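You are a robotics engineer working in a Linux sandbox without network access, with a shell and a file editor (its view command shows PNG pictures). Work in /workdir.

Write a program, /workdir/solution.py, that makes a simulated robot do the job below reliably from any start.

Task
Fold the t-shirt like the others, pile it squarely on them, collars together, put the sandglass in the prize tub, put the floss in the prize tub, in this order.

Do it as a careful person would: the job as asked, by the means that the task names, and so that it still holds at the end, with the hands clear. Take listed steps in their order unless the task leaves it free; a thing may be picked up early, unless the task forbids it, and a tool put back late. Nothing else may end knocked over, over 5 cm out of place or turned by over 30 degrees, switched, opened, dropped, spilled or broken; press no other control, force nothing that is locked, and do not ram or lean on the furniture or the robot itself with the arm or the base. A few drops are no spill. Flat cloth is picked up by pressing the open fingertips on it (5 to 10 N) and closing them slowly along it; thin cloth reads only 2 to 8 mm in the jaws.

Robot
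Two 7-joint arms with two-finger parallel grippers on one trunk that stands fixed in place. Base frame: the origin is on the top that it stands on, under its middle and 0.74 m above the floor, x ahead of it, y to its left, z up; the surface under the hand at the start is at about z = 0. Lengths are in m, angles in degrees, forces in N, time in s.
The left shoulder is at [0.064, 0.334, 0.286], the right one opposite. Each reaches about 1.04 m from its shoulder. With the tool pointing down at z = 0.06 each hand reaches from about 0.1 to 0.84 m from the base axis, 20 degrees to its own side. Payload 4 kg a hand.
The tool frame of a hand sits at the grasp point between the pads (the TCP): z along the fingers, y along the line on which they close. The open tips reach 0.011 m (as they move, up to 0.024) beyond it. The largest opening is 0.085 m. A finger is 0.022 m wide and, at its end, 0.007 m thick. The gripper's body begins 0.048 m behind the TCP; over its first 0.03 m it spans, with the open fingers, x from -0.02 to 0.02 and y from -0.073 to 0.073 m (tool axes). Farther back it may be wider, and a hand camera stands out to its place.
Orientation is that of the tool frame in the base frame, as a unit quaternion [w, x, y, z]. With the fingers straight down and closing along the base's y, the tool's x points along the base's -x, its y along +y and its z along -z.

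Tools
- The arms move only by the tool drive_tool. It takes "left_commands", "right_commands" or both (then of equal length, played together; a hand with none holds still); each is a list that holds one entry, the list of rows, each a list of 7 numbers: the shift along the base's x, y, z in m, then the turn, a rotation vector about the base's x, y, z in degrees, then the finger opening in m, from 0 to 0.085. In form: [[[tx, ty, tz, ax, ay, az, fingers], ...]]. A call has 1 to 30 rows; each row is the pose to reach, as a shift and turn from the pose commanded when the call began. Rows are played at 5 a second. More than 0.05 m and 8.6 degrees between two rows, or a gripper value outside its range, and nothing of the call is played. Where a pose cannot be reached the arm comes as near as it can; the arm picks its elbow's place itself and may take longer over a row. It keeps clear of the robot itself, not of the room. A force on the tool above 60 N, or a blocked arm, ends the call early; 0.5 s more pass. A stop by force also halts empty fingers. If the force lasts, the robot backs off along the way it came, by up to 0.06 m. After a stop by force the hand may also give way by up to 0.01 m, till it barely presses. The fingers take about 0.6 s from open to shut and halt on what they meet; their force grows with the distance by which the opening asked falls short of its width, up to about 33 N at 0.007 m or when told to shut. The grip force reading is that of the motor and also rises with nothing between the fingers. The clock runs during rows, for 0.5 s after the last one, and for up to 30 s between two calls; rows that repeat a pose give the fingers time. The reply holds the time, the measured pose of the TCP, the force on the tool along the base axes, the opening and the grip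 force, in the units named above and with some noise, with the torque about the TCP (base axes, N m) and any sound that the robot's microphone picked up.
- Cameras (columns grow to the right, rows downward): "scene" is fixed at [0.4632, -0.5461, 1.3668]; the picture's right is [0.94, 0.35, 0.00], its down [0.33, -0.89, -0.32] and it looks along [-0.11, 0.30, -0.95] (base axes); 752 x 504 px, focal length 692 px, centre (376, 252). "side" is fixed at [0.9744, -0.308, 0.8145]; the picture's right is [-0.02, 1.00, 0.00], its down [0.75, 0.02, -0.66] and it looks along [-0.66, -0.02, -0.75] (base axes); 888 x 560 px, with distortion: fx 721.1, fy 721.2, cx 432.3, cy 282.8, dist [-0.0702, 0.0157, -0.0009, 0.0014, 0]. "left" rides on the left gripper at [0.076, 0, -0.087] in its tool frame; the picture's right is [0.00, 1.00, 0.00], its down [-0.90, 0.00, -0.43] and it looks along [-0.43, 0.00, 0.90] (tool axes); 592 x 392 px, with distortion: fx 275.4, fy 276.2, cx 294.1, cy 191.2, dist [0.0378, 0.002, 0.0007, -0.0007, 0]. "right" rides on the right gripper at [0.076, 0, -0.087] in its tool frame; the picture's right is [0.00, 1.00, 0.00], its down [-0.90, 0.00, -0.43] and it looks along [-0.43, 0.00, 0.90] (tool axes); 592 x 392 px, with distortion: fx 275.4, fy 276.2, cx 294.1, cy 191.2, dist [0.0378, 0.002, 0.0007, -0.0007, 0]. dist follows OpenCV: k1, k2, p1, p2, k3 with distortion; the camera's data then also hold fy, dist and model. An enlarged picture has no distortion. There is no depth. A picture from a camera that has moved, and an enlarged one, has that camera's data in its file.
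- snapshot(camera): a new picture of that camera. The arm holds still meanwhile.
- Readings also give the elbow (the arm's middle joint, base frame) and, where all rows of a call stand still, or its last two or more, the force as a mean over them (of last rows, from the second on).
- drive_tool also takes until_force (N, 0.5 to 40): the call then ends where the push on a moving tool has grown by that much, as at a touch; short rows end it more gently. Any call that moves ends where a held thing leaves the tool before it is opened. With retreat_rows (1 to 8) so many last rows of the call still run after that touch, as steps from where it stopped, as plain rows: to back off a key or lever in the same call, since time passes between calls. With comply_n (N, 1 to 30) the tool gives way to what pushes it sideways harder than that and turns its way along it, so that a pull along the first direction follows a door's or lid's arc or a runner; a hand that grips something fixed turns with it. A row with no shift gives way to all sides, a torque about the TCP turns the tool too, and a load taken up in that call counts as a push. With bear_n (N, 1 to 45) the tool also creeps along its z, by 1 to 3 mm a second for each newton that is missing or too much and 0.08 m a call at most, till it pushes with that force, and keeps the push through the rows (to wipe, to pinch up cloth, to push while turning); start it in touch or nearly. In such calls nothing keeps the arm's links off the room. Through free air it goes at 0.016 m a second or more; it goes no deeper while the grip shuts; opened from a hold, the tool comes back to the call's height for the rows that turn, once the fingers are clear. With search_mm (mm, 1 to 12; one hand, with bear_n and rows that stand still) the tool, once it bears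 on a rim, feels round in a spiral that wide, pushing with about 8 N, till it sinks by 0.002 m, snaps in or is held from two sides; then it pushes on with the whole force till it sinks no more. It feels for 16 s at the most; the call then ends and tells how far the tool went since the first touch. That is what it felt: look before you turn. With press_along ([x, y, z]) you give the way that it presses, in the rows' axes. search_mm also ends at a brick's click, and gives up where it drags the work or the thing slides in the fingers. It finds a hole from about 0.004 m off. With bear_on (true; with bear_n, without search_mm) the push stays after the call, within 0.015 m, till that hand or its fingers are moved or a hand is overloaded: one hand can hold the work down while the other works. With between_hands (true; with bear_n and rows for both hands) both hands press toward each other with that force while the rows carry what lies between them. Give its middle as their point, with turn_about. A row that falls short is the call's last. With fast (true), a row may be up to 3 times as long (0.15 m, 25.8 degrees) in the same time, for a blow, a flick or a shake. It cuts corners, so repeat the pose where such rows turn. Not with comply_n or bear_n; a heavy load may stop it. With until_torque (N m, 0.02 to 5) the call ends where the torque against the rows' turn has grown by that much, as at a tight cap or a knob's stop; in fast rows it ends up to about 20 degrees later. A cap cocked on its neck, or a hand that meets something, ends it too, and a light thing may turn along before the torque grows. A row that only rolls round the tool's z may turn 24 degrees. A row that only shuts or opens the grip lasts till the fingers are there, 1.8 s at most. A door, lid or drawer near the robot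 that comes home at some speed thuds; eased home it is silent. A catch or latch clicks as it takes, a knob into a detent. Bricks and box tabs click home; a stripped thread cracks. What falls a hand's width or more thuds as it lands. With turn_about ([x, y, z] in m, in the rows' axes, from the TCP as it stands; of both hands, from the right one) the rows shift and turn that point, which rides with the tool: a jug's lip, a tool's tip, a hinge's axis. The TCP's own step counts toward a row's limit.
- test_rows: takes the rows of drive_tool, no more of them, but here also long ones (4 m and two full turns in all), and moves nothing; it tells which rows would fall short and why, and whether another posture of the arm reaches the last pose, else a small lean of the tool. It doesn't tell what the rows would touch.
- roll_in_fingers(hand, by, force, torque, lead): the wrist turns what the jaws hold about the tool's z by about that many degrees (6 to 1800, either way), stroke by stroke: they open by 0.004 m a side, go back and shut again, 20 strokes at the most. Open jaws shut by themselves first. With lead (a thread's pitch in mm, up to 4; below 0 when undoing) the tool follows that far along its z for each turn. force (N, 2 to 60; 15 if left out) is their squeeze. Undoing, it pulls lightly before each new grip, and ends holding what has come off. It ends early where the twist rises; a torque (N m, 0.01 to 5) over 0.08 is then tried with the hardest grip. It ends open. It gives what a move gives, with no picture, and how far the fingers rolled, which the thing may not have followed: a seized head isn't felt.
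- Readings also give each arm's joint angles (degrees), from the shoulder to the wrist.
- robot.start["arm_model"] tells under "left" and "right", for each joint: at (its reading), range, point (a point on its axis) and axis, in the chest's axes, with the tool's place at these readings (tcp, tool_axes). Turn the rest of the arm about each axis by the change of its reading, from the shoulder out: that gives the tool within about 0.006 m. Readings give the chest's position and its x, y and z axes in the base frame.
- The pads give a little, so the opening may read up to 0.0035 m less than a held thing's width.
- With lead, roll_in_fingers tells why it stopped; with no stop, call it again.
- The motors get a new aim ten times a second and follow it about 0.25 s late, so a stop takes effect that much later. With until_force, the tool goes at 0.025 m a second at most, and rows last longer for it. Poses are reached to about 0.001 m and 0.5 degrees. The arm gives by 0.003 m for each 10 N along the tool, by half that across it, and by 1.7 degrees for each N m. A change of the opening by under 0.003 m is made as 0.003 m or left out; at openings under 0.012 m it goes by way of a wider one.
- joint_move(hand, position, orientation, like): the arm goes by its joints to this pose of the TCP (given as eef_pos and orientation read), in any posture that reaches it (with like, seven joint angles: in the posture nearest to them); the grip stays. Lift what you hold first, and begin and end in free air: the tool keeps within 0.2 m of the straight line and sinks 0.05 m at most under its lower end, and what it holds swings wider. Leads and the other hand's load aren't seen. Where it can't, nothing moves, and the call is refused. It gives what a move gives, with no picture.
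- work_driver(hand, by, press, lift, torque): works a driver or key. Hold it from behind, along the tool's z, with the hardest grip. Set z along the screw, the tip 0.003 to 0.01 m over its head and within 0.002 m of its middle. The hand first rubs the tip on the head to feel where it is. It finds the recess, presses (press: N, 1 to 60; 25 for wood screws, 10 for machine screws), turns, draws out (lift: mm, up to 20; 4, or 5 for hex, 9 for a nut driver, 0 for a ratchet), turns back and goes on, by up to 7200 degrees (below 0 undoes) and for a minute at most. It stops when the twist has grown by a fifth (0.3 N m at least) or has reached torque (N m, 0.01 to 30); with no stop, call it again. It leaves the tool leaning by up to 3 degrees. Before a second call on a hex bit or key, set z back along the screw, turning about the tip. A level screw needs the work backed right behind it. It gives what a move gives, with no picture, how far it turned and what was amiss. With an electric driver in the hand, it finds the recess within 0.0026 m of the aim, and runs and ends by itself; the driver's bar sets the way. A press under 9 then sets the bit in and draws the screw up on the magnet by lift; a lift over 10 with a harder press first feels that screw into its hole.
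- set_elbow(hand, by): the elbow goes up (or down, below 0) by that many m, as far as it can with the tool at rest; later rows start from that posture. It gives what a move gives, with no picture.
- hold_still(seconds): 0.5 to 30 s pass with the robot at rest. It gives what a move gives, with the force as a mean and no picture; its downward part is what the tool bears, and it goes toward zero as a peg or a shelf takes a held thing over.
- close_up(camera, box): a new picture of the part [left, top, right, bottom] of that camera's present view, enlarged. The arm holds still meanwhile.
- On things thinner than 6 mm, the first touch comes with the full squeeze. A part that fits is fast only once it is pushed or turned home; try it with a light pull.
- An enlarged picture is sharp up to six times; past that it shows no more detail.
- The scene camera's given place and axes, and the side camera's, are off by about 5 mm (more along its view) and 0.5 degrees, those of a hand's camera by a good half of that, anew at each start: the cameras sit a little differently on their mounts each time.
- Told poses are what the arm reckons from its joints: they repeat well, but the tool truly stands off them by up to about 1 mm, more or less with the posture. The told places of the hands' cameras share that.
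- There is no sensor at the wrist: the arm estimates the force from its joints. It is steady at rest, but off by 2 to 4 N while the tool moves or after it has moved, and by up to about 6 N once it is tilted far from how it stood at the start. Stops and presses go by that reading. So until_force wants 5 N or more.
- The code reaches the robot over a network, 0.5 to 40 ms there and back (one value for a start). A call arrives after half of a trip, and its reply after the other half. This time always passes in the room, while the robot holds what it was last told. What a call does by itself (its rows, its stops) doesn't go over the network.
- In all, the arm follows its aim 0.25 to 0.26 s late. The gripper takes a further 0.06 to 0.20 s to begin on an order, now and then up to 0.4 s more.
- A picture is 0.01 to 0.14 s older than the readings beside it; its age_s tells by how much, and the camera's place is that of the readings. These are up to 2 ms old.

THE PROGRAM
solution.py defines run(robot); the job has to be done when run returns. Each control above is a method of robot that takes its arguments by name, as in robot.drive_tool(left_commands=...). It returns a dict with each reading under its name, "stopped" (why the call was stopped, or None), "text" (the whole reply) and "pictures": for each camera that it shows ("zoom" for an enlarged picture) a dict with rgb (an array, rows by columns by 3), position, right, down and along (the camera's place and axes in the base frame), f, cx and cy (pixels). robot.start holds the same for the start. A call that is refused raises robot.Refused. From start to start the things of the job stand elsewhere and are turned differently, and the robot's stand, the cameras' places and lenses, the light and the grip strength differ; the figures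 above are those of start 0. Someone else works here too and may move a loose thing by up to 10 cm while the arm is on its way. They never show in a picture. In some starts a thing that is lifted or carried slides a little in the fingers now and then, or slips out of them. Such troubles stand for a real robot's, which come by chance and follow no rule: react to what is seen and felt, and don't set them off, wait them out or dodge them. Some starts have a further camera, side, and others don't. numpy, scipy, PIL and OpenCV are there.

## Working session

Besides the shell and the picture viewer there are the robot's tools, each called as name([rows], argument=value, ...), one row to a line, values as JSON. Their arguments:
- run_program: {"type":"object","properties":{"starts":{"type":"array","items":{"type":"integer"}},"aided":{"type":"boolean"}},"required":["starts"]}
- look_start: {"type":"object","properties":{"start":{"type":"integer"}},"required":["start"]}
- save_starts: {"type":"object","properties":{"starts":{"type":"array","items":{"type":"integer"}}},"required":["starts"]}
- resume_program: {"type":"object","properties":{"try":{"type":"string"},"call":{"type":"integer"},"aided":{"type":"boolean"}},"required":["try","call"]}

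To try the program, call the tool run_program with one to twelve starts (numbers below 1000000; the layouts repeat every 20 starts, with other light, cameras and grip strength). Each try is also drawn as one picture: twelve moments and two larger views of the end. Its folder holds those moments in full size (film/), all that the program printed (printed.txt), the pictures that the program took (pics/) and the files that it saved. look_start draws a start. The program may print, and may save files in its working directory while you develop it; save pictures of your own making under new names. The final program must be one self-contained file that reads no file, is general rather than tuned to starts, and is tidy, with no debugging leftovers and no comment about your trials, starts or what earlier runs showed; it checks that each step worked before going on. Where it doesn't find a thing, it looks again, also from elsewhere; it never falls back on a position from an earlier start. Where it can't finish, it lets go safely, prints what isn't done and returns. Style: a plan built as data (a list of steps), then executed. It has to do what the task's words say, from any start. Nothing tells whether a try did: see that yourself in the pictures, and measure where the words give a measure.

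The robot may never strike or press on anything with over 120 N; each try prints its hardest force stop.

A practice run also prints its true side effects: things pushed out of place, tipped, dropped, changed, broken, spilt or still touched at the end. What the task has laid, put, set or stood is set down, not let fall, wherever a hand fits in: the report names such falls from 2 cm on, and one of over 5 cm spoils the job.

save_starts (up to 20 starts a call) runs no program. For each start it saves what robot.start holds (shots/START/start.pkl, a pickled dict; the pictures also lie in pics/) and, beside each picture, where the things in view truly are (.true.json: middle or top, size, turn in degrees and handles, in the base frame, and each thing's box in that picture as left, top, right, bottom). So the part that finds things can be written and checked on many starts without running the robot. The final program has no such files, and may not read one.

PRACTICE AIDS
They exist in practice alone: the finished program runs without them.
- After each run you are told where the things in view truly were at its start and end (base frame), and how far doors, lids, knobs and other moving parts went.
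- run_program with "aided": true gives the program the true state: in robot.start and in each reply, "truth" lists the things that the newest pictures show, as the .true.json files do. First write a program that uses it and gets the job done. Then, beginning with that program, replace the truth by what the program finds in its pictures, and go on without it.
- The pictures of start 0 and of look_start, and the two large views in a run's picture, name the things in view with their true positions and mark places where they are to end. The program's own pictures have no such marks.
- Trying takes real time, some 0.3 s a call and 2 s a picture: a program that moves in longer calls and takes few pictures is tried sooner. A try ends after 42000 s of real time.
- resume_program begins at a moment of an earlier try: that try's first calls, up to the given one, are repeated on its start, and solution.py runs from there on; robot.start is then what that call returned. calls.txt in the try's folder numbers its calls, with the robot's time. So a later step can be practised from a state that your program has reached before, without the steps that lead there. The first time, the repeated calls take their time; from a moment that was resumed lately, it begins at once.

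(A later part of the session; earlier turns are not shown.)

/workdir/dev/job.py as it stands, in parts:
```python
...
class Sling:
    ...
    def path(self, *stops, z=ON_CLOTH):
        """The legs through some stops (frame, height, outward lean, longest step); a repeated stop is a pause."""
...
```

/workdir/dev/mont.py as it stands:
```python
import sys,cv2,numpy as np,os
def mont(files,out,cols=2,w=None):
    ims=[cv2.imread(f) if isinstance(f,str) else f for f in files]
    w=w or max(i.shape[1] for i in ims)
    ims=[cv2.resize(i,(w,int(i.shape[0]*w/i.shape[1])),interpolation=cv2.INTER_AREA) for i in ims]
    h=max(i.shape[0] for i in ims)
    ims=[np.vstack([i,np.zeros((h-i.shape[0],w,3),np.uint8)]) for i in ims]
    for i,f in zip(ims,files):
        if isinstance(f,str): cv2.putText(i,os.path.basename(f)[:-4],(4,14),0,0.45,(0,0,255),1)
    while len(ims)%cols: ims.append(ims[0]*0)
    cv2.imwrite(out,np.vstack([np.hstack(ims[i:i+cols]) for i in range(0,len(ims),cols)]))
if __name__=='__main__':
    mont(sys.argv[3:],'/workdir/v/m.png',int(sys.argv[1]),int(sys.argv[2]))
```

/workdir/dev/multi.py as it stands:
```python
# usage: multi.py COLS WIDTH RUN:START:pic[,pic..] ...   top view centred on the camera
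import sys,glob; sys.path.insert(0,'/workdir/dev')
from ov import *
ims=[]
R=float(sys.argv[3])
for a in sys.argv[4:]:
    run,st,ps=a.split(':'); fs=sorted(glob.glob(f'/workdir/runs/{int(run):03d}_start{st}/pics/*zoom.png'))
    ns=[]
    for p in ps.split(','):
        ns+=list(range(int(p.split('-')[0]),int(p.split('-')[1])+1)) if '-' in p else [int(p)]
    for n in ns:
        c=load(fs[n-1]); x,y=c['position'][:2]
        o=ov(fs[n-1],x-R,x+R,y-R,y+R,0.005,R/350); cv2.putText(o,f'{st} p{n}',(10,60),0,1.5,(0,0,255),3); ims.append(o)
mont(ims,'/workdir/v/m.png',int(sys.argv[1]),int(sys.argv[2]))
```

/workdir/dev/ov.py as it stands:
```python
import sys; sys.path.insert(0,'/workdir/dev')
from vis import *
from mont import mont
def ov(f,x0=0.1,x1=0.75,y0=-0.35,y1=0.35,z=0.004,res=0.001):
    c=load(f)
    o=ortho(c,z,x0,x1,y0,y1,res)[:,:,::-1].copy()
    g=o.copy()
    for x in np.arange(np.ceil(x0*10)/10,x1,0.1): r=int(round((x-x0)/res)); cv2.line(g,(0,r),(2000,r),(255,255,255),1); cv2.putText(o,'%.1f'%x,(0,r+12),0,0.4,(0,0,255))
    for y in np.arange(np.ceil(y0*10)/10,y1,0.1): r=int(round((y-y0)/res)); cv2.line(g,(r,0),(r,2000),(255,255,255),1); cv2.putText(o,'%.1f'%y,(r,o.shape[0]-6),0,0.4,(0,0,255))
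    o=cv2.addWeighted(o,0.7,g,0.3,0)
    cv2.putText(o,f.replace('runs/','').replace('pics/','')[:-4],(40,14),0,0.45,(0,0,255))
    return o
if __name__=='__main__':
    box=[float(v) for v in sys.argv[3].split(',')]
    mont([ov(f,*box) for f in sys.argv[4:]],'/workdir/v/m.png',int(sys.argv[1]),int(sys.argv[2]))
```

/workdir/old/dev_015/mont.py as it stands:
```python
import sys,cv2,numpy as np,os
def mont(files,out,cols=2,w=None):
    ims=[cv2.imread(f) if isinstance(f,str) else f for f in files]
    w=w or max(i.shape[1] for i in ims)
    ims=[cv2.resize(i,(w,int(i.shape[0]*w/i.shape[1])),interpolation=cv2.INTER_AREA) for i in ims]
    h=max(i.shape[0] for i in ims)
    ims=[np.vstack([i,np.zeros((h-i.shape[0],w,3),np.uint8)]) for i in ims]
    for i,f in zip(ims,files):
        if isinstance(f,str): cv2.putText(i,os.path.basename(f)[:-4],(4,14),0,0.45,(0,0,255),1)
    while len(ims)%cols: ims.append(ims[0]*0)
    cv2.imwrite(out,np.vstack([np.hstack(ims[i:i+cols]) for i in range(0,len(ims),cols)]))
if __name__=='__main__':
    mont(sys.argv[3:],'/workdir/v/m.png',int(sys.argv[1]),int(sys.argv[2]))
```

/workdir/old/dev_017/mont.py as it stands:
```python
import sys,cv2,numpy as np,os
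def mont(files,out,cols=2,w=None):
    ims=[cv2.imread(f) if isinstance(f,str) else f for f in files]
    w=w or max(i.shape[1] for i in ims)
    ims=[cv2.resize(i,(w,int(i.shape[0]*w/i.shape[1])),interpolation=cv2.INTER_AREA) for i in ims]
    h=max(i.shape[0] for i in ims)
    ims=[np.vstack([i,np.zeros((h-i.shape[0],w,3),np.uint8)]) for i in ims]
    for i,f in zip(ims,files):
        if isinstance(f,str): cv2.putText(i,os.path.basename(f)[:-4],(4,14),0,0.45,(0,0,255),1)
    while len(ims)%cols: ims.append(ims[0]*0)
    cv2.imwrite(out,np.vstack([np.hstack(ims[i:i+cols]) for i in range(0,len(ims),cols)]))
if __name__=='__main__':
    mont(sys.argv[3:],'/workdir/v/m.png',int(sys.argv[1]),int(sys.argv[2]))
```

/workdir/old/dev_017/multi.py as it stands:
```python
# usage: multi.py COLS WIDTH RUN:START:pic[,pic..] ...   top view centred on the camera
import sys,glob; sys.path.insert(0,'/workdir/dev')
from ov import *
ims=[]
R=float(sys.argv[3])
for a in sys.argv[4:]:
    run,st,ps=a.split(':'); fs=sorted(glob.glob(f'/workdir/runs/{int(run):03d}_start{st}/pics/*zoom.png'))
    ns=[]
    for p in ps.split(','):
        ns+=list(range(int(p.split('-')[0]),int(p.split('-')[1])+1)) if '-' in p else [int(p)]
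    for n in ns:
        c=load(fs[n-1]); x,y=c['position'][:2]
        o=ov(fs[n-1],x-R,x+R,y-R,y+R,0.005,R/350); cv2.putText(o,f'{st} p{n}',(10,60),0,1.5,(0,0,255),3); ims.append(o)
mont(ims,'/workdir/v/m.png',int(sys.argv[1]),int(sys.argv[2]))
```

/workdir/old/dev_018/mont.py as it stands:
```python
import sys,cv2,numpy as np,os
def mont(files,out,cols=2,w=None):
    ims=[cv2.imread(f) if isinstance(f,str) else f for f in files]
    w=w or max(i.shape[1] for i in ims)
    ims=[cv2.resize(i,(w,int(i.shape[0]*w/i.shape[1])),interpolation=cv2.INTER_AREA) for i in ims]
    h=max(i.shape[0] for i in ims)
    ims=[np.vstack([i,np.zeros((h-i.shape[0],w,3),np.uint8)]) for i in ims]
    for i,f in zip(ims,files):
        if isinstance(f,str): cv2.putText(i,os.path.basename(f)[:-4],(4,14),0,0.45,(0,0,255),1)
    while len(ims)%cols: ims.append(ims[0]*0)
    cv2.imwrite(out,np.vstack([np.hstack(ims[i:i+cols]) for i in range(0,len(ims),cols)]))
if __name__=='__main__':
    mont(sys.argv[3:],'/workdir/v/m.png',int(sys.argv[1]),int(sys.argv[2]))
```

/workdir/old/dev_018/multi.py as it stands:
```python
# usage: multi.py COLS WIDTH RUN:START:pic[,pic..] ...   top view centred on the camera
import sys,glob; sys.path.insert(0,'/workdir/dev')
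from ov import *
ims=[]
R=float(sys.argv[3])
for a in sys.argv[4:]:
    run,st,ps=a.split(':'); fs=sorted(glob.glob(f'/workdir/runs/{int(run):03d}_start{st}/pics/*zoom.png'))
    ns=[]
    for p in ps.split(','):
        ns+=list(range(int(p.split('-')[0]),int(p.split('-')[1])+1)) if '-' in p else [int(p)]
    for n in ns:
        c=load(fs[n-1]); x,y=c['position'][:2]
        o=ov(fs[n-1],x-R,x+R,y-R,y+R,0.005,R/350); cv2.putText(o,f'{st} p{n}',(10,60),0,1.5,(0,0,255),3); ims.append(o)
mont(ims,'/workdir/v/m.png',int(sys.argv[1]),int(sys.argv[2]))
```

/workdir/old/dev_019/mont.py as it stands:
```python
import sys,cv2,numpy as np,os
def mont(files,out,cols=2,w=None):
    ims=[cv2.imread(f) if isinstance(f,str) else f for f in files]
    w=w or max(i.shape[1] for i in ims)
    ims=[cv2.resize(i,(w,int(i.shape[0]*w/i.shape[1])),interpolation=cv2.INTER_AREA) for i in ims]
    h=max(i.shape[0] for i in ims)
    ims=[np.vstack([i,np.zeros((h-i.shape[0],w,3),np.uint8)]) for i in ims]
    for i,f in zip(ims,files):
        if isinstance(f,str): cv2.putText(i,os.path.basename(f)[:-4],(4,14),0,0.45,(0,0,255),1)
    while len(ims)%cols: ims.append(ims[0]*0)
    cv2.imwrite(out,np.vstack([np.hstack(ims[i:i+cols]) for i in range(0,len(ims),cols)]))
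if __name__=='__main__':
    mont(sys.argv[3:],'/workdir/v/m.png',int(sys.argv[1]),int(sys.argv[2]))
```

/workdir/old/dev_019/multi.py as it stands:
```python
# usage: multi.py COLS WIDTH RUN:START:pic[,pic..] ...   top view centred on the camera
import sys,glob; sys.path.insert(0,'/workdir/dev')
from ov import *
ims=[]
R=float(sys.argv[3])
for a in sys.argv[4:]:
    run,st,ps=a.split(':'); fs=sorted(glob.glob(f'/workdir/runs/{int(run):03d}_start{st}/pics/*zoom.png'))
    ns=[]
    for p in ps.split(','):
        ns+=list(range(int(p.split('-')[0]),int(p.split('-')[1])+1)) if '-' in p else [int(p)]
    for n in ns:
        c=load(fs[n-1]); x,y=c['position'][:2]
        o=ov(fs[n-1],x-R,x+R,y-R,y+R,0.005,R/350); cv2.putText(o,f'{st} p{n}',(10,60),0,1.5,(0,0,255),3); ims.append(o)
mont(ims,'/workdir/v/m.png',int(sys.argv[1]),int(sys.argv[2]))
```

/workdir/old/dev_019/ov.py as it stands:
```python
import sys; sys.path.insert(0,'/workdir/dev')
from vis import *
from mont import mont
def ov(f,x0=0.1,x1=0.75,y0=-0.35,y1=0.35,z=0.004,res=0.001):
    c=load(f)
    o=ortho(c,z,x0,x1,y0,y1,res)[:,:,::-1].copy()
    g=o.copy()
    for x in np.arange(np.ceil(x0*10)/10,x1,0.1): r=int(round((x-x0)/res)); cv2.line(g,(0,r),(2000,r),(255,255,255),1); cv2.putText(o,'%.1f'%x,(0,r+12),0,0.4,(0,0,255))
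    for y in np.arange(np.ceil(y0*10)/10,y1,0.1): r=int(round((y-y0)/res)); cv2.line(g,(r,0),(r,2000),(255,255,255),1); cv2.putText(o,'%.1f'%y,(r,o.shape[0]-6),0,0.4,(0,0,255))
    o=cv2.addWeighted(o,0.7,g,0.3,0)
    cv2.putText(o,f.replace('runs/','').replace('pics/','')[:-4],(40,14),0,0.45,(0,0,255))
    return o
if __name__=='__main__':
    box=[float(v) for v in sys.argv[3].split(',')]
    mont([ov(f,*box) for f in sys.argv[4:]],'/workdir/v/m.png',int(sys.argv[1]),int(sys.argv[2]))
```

View /workdir/v/m1.png

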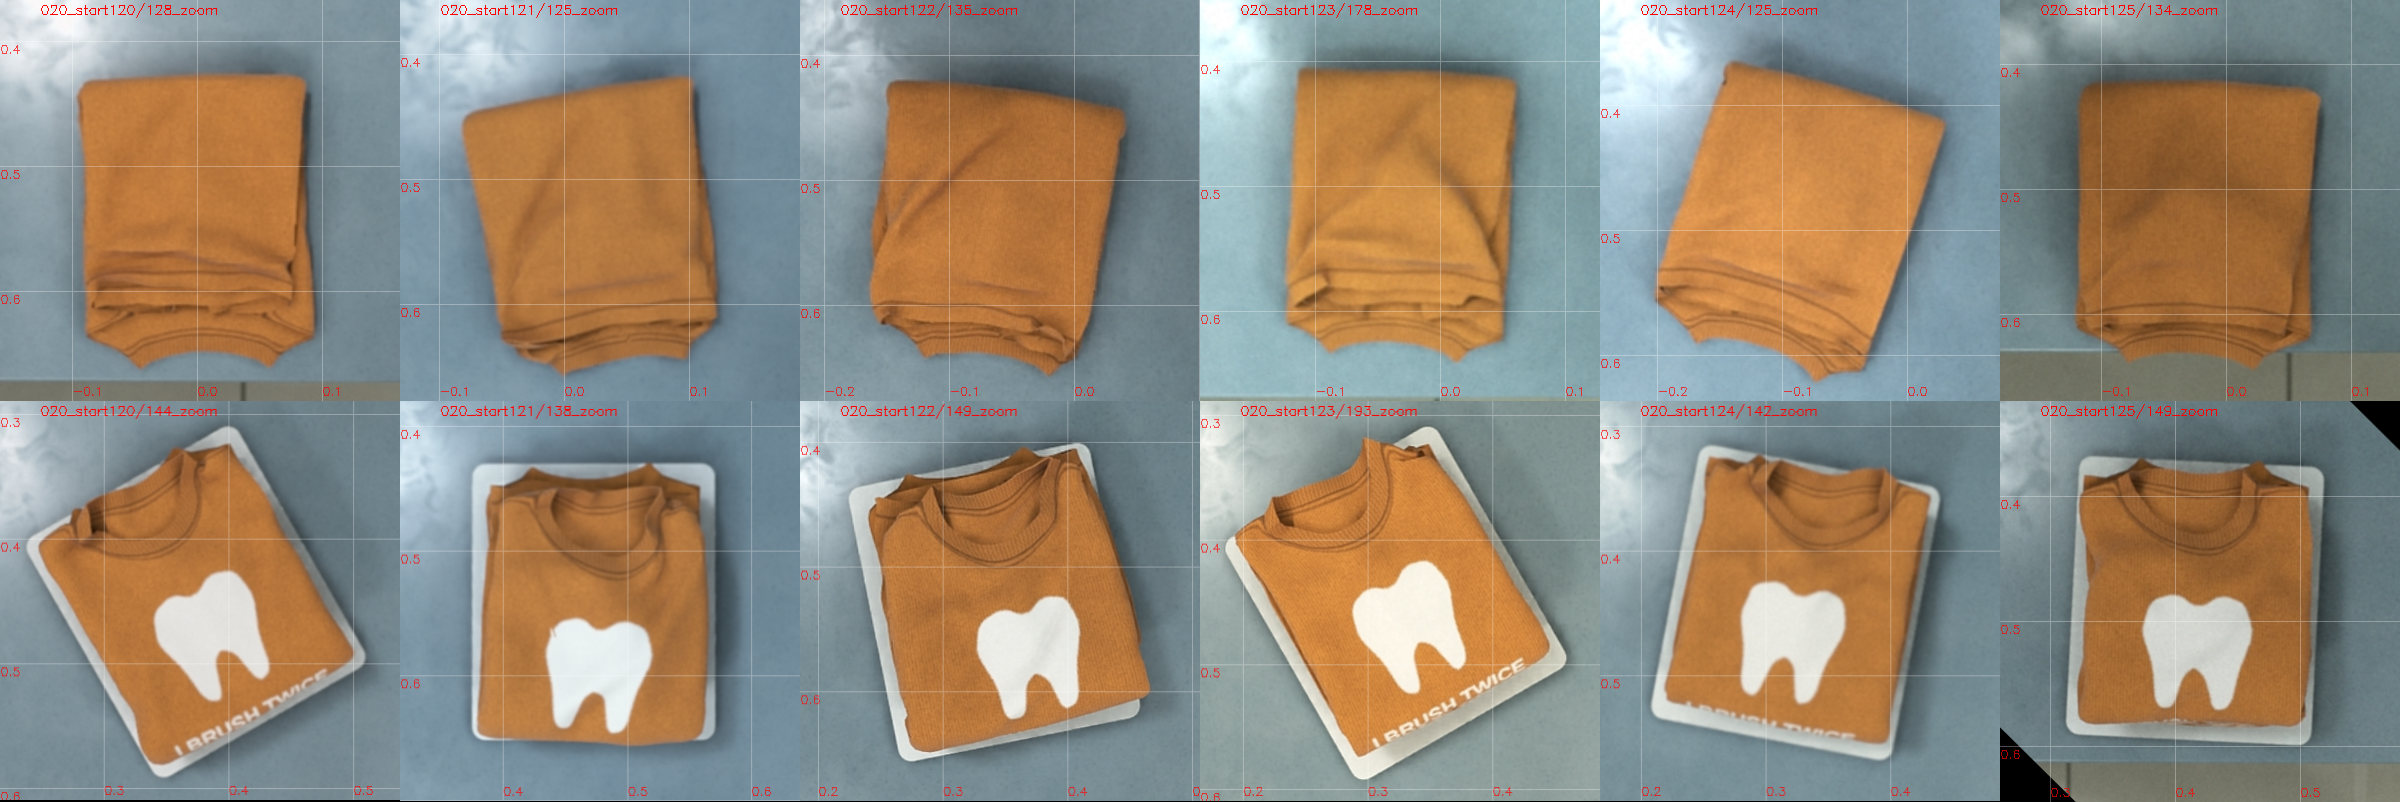

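View /workdir/v/m2.png

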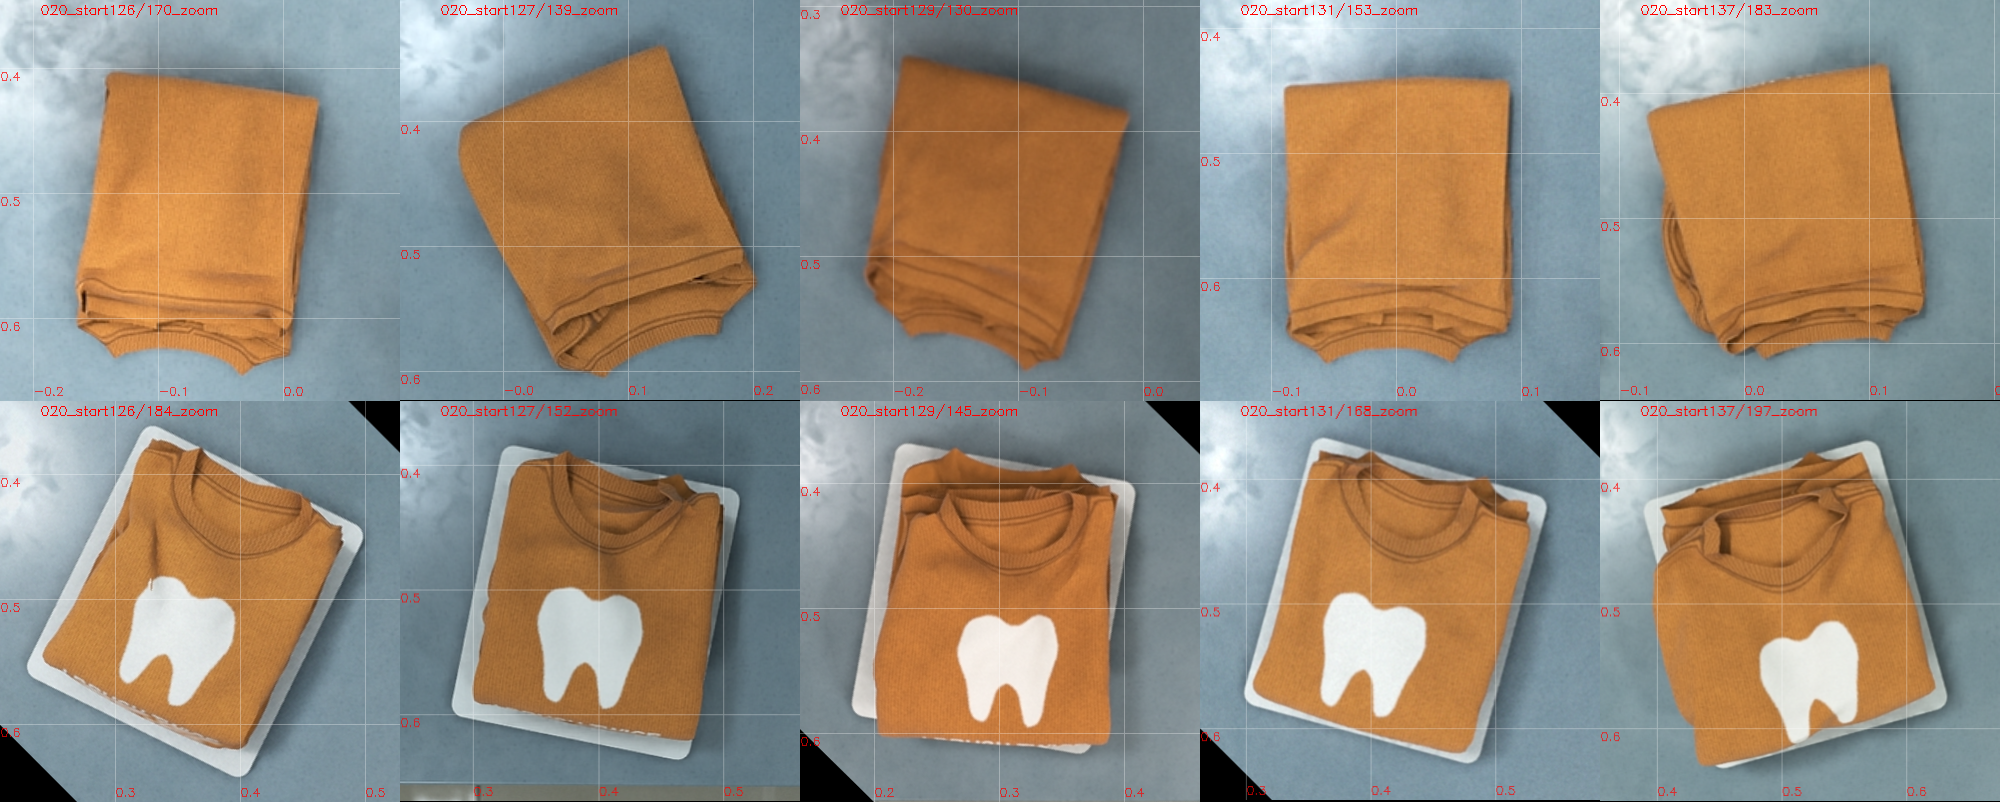

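```bash
cd /workdir && for s in 120 122 123 128 129 137; do echo == $s; grep -E "^  laying|^>> pinch|^  pic" runs/020_start$s/log.txt | awk '/laying/{l=$0} /pinch/{if (l ~ /PEEL/) print p, substr(l,1,80); l=""} /pic/{p=$2}'; done; python3 dev/multi.py 6 370 0.3 20:120:8,9 20:122:8,9 20:123:8,9 20:128:13,14,15,16,19,20 20:129:7,8,10,11,12 20:137:8,9,12,13,15,16,17
```

```text
== 120
6   laying [ 0.546 -0.003] 5 -> [ 0.37  -0.184] 80 0.08 0.4 PEEL {'right': ([0.0, 
8   laying [ 0.365 -0.183] -102 -> [0.226 0.   ] 0 0.0 0.4 PEEL {'left': ([0.0, 0.
== 122
8   laying [ 0.422 -0.18 ] -80 -> [0.226 0.01 ] -10 0.0 0.4 PEEL {'left': ([0.0, 0
== 123
8   laying [0.226 0.001] 174 -> [ 0.42  -0.184] 100 0.08 0.4 PEEL {'right': ([0.0,
== 128
13   laying [ 0.4   -0.156] -80 -> [ 0.241 -0.015] 0 0.0 0.4 PEEL {'left': ([0.0, 0
15   laying [ 0.6   -0.045] -2 -> [ 0.241 -0.015] 0 0.0 0.4 PEEL {'left': ([-0.0, 0
17   laying [0.563 0.023] 3 -> [ 0.37  -0.184] 80 0.08 0.4 PEEL {'right': ([0.0, -0
22   laying [ 0.398 -0.169] -82 -> [ 0.241 -0.015] 0 0.0 0.4 PEEL {'left': ([0.0, 0
== 129
6   laying [ 0.572 -0.068] 3 -> [ 0.37  -0.184] 80 0.08 0.4 PEEL {'right': ([-0.0,
7   laying [ 0.363 -0.183] -101 -> [ 0.18  -0.007] -15 0.0 0.4 PEEL {'left': ([-0.
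== 137
8   laying [ 0.392 -0.116] -78 -> [0.181 0.005] 10 0.0 0.4 PEEL {'left': ([0.0, 0.
12   laying [ 0.397 -0.121] -79 -> [0.181 0.005] 10 0.0 0.4 PEEL {'left': ([-0.0, 0
```

View /workdir/v/m.png

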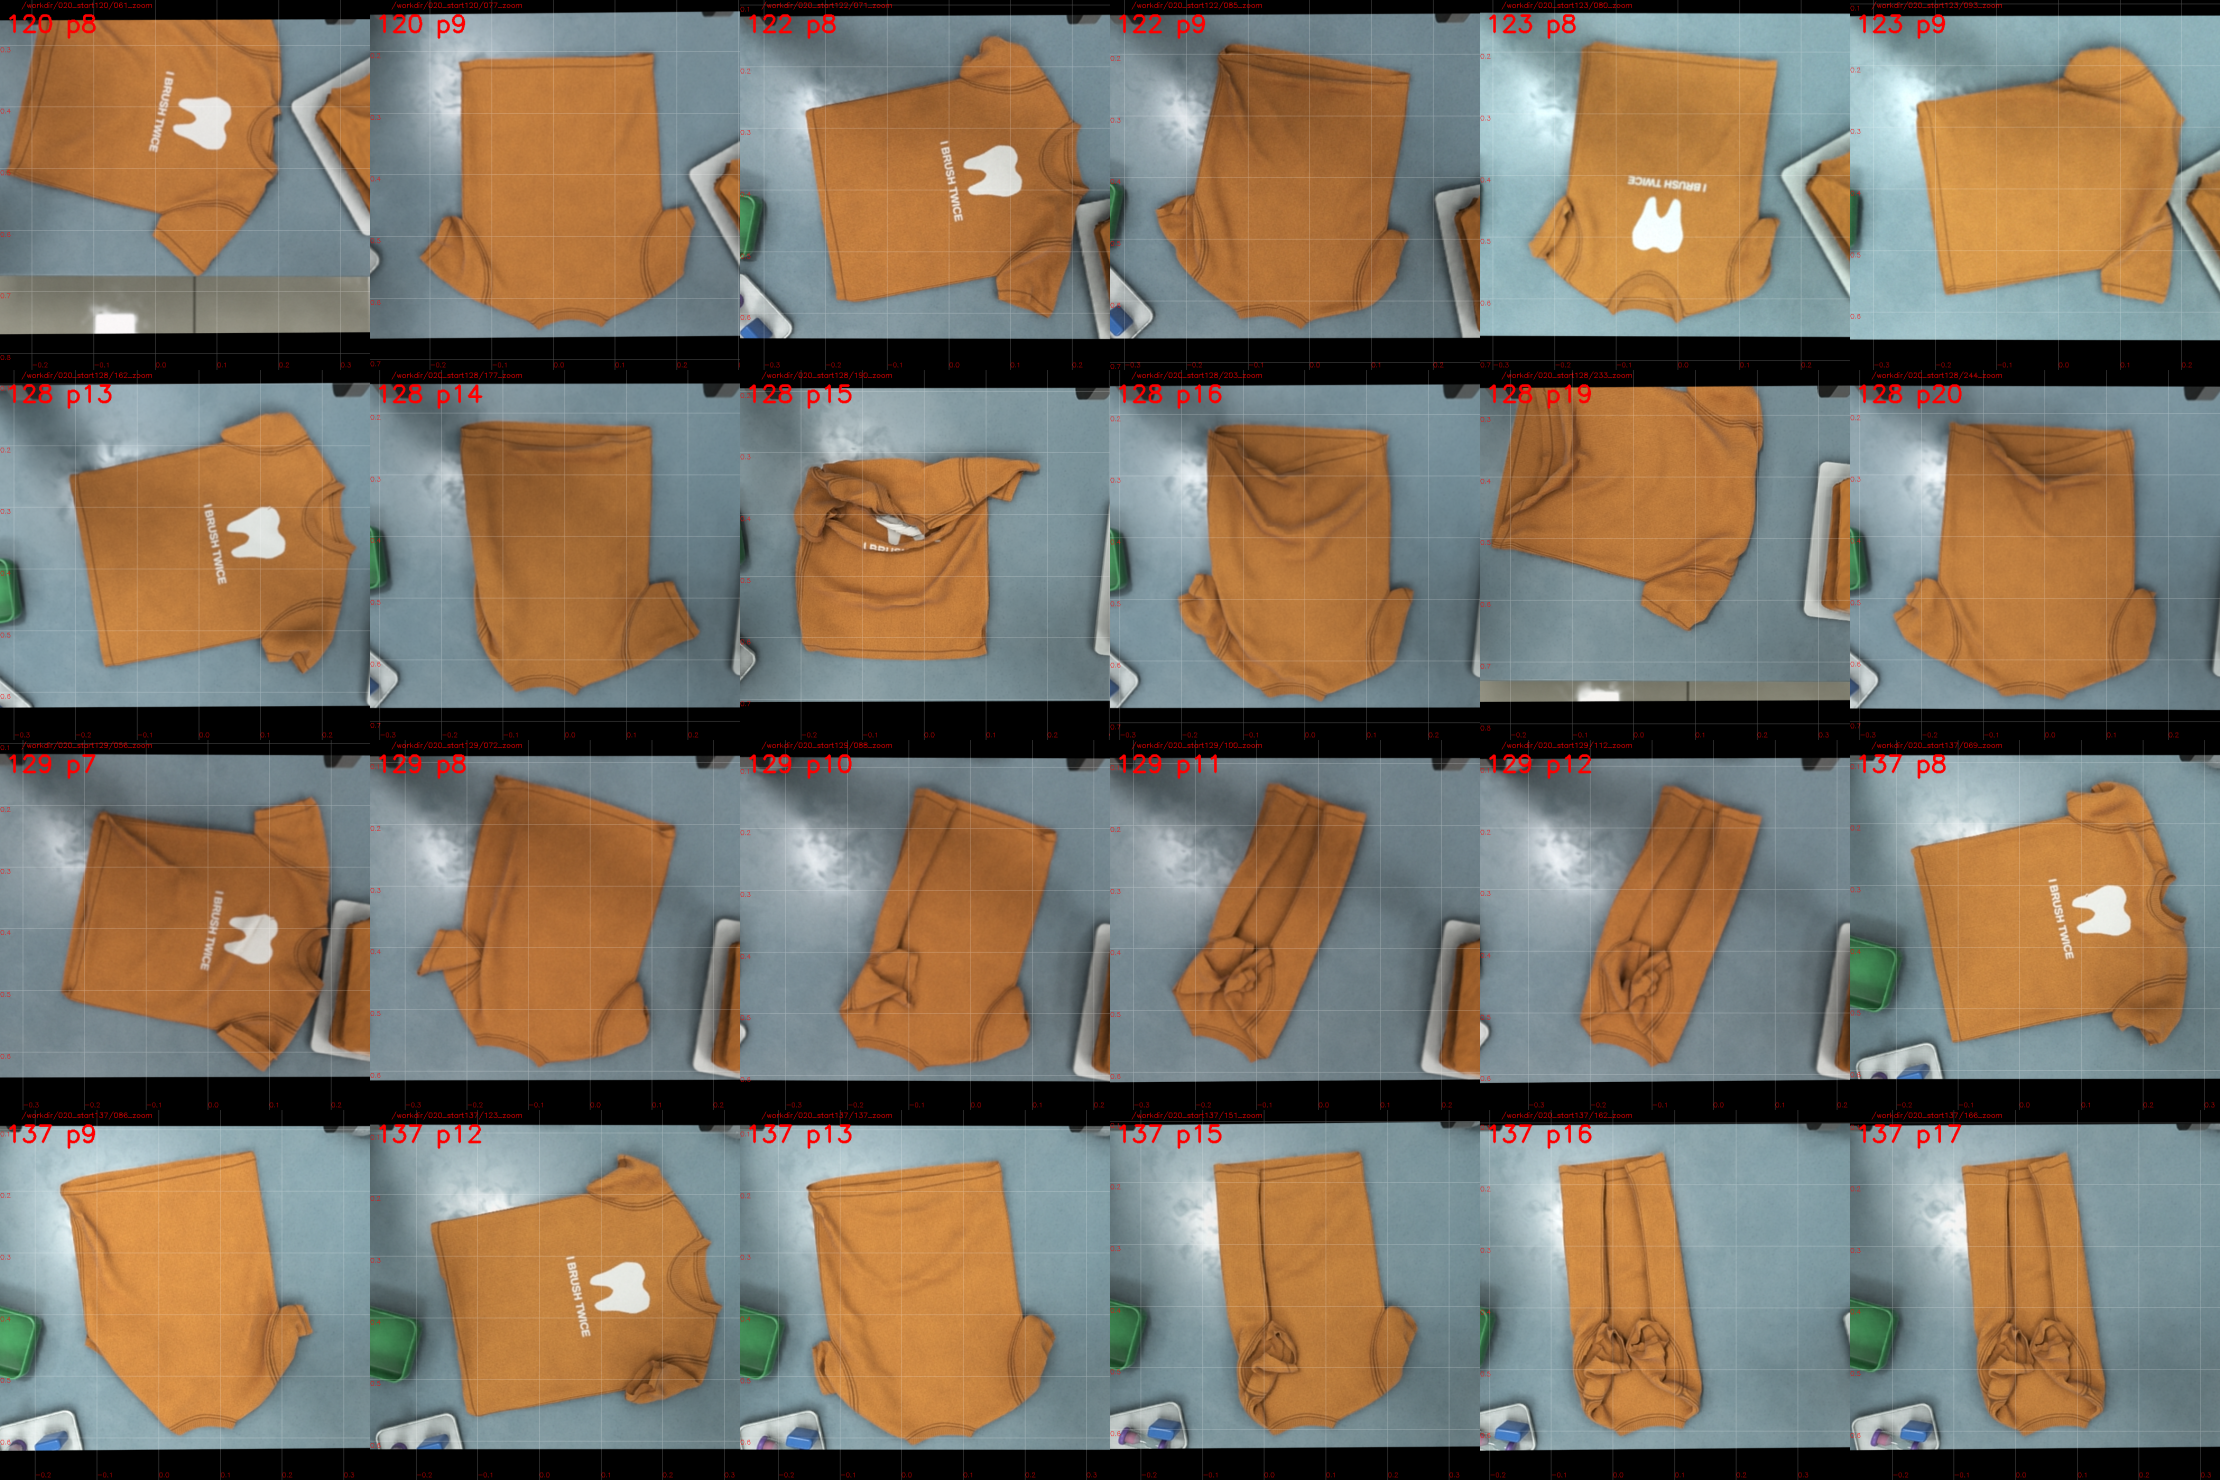

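```bash
cd /workdir && for s in 126 129; do echo == $s; awk "/>> put_in_tub \['floss/{f=1} f" runs/020_start$s/log.txt | sed -E "s/\('l', [^)]*\) //" | cut -c1-230; done; tail -32 runs/020_start126/calls.txt | cut -c1-200
```

```text
== 126
>> put_in_tub ['floss']
>> find ['tub', 0.037, 'right']
  pic 26 right [ 0.42  -0.337  0.294]
  <find [([0.421, -0.336], 87.274), 0.11, 0.1, {'position': [0.42, -0.337, 0.294], 'right': [-0.707, -0.707, -0.001], 'down': [-0.688, 0.688, 0.231], 'along': real 5270 clk 279.8 None ('r', [0.3806, -0.2975, 0.1953], [0.6, 0.9, -0
>> grasp ['floss', 'right']
>> find ['floss', 0.048, 'right']
  elbow right [-35.1, 31.8, -38.6, 91.8, 23.6, 52.3, -10.0] 282.1 -> [-23.2, 27.8, -19.4, 92.4, 9.8, 49.6, 1.2] 283.5
  pic 27 right [ 0.633 -0.411  0.306]
  pic 28 right [ 0.622 -0.398  0.305]
  <find [([0.622, -0.397], 90.0), 0.036, 0.015, {'position': [0.622, -0.398, 0.305], 'right': [-0.001, -1.0, -0.002], 'down': [-0.972, 0.001, 0.234], 'along': real 5279 clk 284.6 None ('r', [0.5663, -0.3976, 0.207], [1.0, -1.5, -0
  elbow right [18.4, 52.9, 50.8, 77.8, -41.6, 68.6, -54.1] 286.6 -> [2.4, 45.6, 17.4, 77.1, -14.5, 59.5, -72.6] 288.5
  pic 29 right [ 0.621 -0.473  0.192]
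  <still_at bool real 5285 clk 288.5 None ('r', [0.6215, -0.3976, 0.1083], [0.6, -0.2, -0.5], 0.0848, [2, 46, 17, 77, -14, 60, -73]) 
  <touch_down False real 5292 clk 292.2 None ('r', [0.6217, -0.3969, 0.0379], [-0.3, -0.4, 1.3], 0.0416, [2, 52, 16, 80, -16, 51, -71]) 
  <grasp 0.032 real 5295 clk 293.5 None ('r', [0.6218, -0.3969, 0.0379], [-0.2, -0.5, 1.5], 0.0181, [2, 52, 16, 80, -16, 51, -71]) 
  pic 30 right [ 0.408 -0.431  0.222]
  <still_at bool real 5307 clk 297.1 None ('r', [0.4121, -0.3556, 0.1378], [1.2, -0.2, -1.3], 0.0181, [12, 20, 21, 119, -10, 43, -77]) 
  SHORT None []
  SHORT stopped in row 3 (right hand): the force on the tool changed by as much as was asked; the commanded pose now lies on the row's line, as far along as the tool got []
  <touch_down True real 5313 clk 299.1 stopped in row 3 (right hand): the force on the tool changed by as much as was asked; the commanded pose now lies on the row's line, as far along as the tool got ('r', [0.4131, -0.3559, 0.1],
  held [0.0181]
  <release None real 5319 clk 301.2 None ('r', [0.4123, -0.3555, 0.2202], [0.1, 0.2, -1.2], 0.0295, [12, 12, 19, 111, -5, 58, -83]) 
>> find ['tub', 0.037, 'right']
  pic 31 right [ 0.421 -0.336  0.295]
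  <find [([0.421, -0.336], 86.987), 0.11, 0.1, {'position': [0.421, -0.336, 0.295], 'right': [-0.707, -0.708, -0.004], 'down': [-0.689, 0.686, 0.234], 'along' real 5322 clk 302.5 None ('r', [0.3815, -0.2955, 0.197], [0.3, 0.3, -0.
  <put_in_tub None real 5322 clk 302.5 None ('r', [0.3815, -0.2955, 0.197], [0.3, 0.3, -0.9], 0.0853, [24, 6, 8, 124, 13, 44, -69]) 
>> stand_clear []
  <stand_clear None real 5326 clk 304.8 None ('r', [0.4601, -0.3706, 0.2595], [0.6, 0.2, -0.4], 0.0853, [-20, 17, -18, 97, 5, 68, 0]) 
== 129
>> put_in_tub ['floss']
>> find ['tub', 0.037, 'right']
  pic 23 right [ 0.398 -0.439  0.294]
  <find [([0.399, -0.439], 99.09), 0.11, 0.1, {'position': [0.398, -0.439, 0.294], 'right': [0.71, -0.704, 0.006], 'down': [-0.686, -0.69, 0.232], 'along': [- real 4529 clk 215.2 None ('r', [0.3583, -0.4783, 0.196], [0.9, -1.5, -0
>> grasp ['floss', 'right']
>> find ['floss', 0.048, 'right']
  pic 24 right [ 0.581 -0.463  0.306]
  pic 25 right [ 0.577 -0.446  0.305]
  <find [([0.577, -0.446], 143.13), 0.036, 0.015, {'position': [0.577, -0.446, 0.305], 'right': [0.009, -1.0, 0.003], 'down': [-0.973, -0.008, 0.232], 'along' real 4535 clk 219.7 None ('r', [0.5209, -0.4461, 0.2069], [-0.5, -0.3, 
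  elbow right [7.5, 44.4, 35.3, 86.3, -28.4, 58.4, -1.3] 221.2 -> [-3.5, 41.3, 15.9, 85.9, -12.9, 54.4, -13.4] 222.6
  pic 26 right [ 0.636 -0.491  0.192]
  <still_at bool real 4538 clk 222.6 None ('r', [0.5764, -0.4462, 0.1074], [-0.1, -1.2, -2.2], 0.0848, [-4, 41, 16, 86, -13, 54, -13]) 
  <touch_down False real 4542 clk 226.2 None ('r', [0.5767, -0.4465, 0.0385], [0.5, -0.7, 0.5], 0.0412, [-4, 48, 14, 89, -15, 46, -12]) 
  <grasp 0.033 real 4544 clk 227.5 None ('r', [0.5767, -0.4466, 0.0387], [0.5, -0.7, 0.9], 0.0181, [-4, 48, 14, 89, -15, 46, -12]) 
  SHORT stopped in row 3 (right hand): the held thing left the tool; the commanded pose is now the measured one []
  held [0.0023]
  <release None real 4551 clk 232.0 None ('r', [0.5109, -0.4503, 0.2594], [-0.4, -1.3, 0.1], 0.05, [-5, 24, 15, 86, -6, 71, -33]) 
!! put the floss in the prize tub: the floss slipped from the fingers
>> stand_clear []
  <stand_clear None real 4553 clk 234.2 None ('r', [0.4602, -0.3701, 0.2607], [-0.2, -0.9, 0.2], 0.05, [-4, 16, 2, 97, 0, 68, 6]) 
>> put_in_tub ['floss']
>> find ['tub', 0.037, 'right']
  pic 27 right [ 0.398 -0.44   0.294]
  <find [([0.399, -0.439], 99.039), 0.11, 0.1, {'position': [0.398, -0.44, 0.294], 'right': [0.706, -0.708, 0.005], 'down': [-0.69, -0.686, 0.229], 'along': [ real 4557 clk 236.3 None ('r', [0.3584, -0.4783, 0.196], [0.6, -0.8, -0
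>> grasp ['floss', 'right']
>> find ['floss', 0.048, 'right']
  pic 28 right [ 0.576 -0.447  0.305]
  pic 29 right [ 0.585 -0.586  0.305]
  pic 30 right [ 0.587 -0.603  0.305]
  <find [([0.587, -0.605], 90.0), 0.036, 0.034, {'position': [0.587, -0.603, 0.305], 'right': [0.001, -1.0, 0.001], 'down': [-0.972, -0.001, 0.234], 'along':  real 4563 clk 240.8 None ('r', [0.5306, -0.6026, 0.2074], [0.7, -0.9, 0
  elbow right [1.7, 66.9, 72.6, 71.3, -62.5, 82.4, -22.6] 243.0 -> [-19.7, 50.7, 16.4, 70.2, -14.7, 61.1, -49.1] 245.6
  pic 31 right [ 0.592 -0.681  0.172]
  <still_at bool real 4569 clk 245.6 None ('r', [0.5882, -0.6058, 0.0877], [-0.1, 0.6, -0.2], 0.0848, [-20, 51, 16, 70, -15, 61, -49]) 
  <touch_down False real 4572 clk 248.8 None ('r', [0.5877, -0.6055, 0.0301], [-0.3, 0.3, 0.7], 0.064, [-20, 55, 16, 73, -16, 54, -48]) 
  <grasp 0.024 real 4574 clk 250.1 None ('r', [0.5878, -0.6055, 0.0303], [0.0, 0.5, 1.0], 0.0403, [-20, 55, 16, 73, -16, 54, -48]) 
  pic 32 right [ 0.42  -0.531  0.217]
  <still_at bool real 4580 clk 252.9 None ('r', [0.4091, -0.4574, 0.1324], [-0.2, -1.0, -0.3], 0.0399, [-7, 23, 17, 116, -10, 43, -51]) 
  SHORT stopped in row 16 (right hand): the force on the tool changed by as much as was asked; the commanded pose now lies on the row's line, as far along as the tool got []
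  <touch_down True real 4589 clk 257.6 stopped in row 16 (right hand): the force on the tool changed by as much as was asked; the commanded pose now lies on the row's line, as far along as the tool got ('r', [0.41, -0.4571, 0.0366
  held [0.0399]
  <release None real 4591 clk 259.0 None ('r', [0.4097, -0.4573, 0.1563], [-0.6, -0.9, -1.0], 0.0521, [-10, 20, 13, 114, -6, 47, -54]) 
>> find ['tub', 0.037, 'right']
  elbow right [-94.3, 44.1, -91.9, 117.7, 40.8, 61.2, 30.5] 261.5 -> [-68.9, 14.0, -37.2, 118.2, -4.4, 48.0, 80.5] 264.4
  pic 33 right [ 0.399 -0.44   0.294]
  <find [([0.401, -0.439], 100.305), 0.11, 0.1, {'position': [0.399, -0.44, 0.294], 'right': [0.707, -0.707, 0.002], 'down': [-0.688, -0.688, 0.234], 'along': real 4597 clk 264.4 None ('r', [0.3585, -0.4788, 0.1958], [0.1, -1.6, 0
  <put_in_tub None real 4597 clk 264.4 None ('r', [0.3585, -0.4788, 0.1958], [0.1, -1.6, 0.3], 0.0848, [-69, 14, -37, 118, -4, 48, 80]) 
>> stand_clear []
  <stand_clear None real 4600 clk 266.7 None ('r', [0.46, -0.3695, 0.2596], [-1.0, -1.5, -0.6], 0.0848, [-7, 16, -2, 97, 1, 67, 5]) 
176 276.6 s drive_tool
177 276.6 s test_rows
178 277.9 s drive_tool
179 278.0 s close_up
180 278.1 s test_rows
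181 279.8 s drive_tool
182 279.8 s close_up
183 280.0 s test_rows
184 282.1 s drive_tool
185 283.5 s set_elbow
186 283.5 s close_up
187 283.7 s test_rows
188 284.6 s drive_tool
189 284.6 s close_up
190 284.7 s test_rows
191 286.6 s drive_tool
192 288.5 s set_elbow
193 288.5 s close_up
194 289.9 s drive_tool
195 292.2 s drive_tool
196 293.5 s drive_tool
197 295.4 s drive_tool
198 297.1 s drive_tool
199 297.1 s close_up
200 298.1 s drive_tool
201 299.1 s drive_tool
202 301.2 s drive_tool
203 301.2 s test_rows
204 302.5 s drive_tool
205 302.6 s close_up
206 302.7 s test_rows
207 304.8 s drive_tool
```

```bash
cd /workdir && awk "/>> put_in_tub \['sandglass/{f=1} /floss/{f=0} f" runs/020_start126/log.txt | sed -E "s/\('l', [^)]*\) //" | cut -c1-200; python3 - <<'E'
import sys,glob; sys.path.insert(0,'/workdir/dev')
import cv2
from mont import mont
fs=sorted(glob.glob('/workdir/runs/020_start126/pics/*zoom.png'))
mont([cv2.imread(fs[n-1]) for n in (22,23,24,25,26,30,31)],'/workdir/v/m.png',4,500)
E
```

```text
>> put_in_tub ['sandglass']
>> find ['tub', 0.037, 'right']
  pic 20 right [ 0.416 -0.345  0.294]
  <find [([0.421, -0.336], 87.039), 0.11, 0.1, {'position': [0.416, -0.345, 0.294], 'right': [-0.705, -0.709, -0.002], 'down': [-0.691, 0.686, 0.228], 'along' real 5215 clk 253.0 None ('r', [0.3771, -
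>> grasp ['sandglass', 'right']
>> find ['sandglass', 0.076, 'right']
  elbow right [-30.6, 30.6, -43.8, 89.7, 26.6, 57.1, -19.0] 255.1 -> [-16.8, 25.7, -21.0, 90.3, 11.6, 53.7, -6.9] 256.6
  pic 21 right [ 0.637 -0.35   0.334]
  pic 22 right [ 0.62  -0.335  0.333]
  <find [([0.62, -0.335], 90.0), 0.024, 0.024, {'position': [0.62, -0.335, 0.333], 'right': [0.005, -1.0, 0.002], 'down': [-0.973, -0.005, 0.229], 'along': [- real 5225 clk 257.7 None ('r', [0.5645, -
  elbow right [24.5, 49.3, 49.0, 77.4, -37.1, 69.9, -60.1] 259.7 -> [9.5, 42.9, 18.2, 76.7, -13.5, 62.4, -76.6] 261.5
  pic 23 right [ 0.623 -0.409  0.221]
  <still_at bool real 5231 clk 261.5 None ('r', [0.6199, -0.3351, 0.1364], [1.8, -0.5, -0.5], 0.0853, [10, 43, 18, 77, -14, 62, -77]) 
  <touch_down False real 5237 clk 265.3 None ('r', [0.6195, -0.3354, 0.0654], [-0.3, 0.6, 0.4], 0.05, [9, 48, 17, 81, -15, 53, -75]) 
  <grasp 0.06 real 5240 clk 266.6 None ('r', [0.6195, -0.3353, 0.0657], [-0.5, 0.6, 0.9], 0.0265, [9, 48, 17, 81, -15, 53, -75]) 
  pic 24 right [ 0.399 -0.436  0.251]
  <still_at bool real 5250 clk 270.3 None ('r', [0.403, -0.3611, 0.1665], [1.6, -0.4, -1.3], 0.0265, [13, 16, 23, 118, -8, 47, -78]) 
  SHORT stopped in row 17 (right hand): the force on the tool changed by as much as was asked; the commanded pose now lies on the row's line, as far along as the tool got []
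  <touch_down True real 5261 clk 275.3 stopped in row 17 (right hand): the force on the tool changed by as much as was asked; the commanded pose now lies on the row's line, as far along as the tool go
  held [0.0265]
  <release None real 5264 clk 276.6 None ('r', [0.4029, -0.361, 0.1863], [1.6, 0.4, -1.4], 0.0388, [11, 14, 20, 116, -6, 51, -81]) 
>> find ['tub', 0.037, 'right']
  pic 25 right [ 0.42  -0.336  0.295]
  <find [([0.422, -0.337], 87.274), 0.11, 0.1, {'position': [0.42, -0.336, 0.295], 'right': [-0.709, -0.706, -0.001], 'down': [-0.686, 0.689, 0.232], 'along': real 5266 clk 277.9 None ('r', [0.3809, -
  <put_in_tub None real 5266 clk 277.9 None ('r', [0.3809, -0.2963, 0.1965], [0.4, -1.3, -0.2], 0.0848, [24, 6, 9, 124, 14, 44, -70]) 
```

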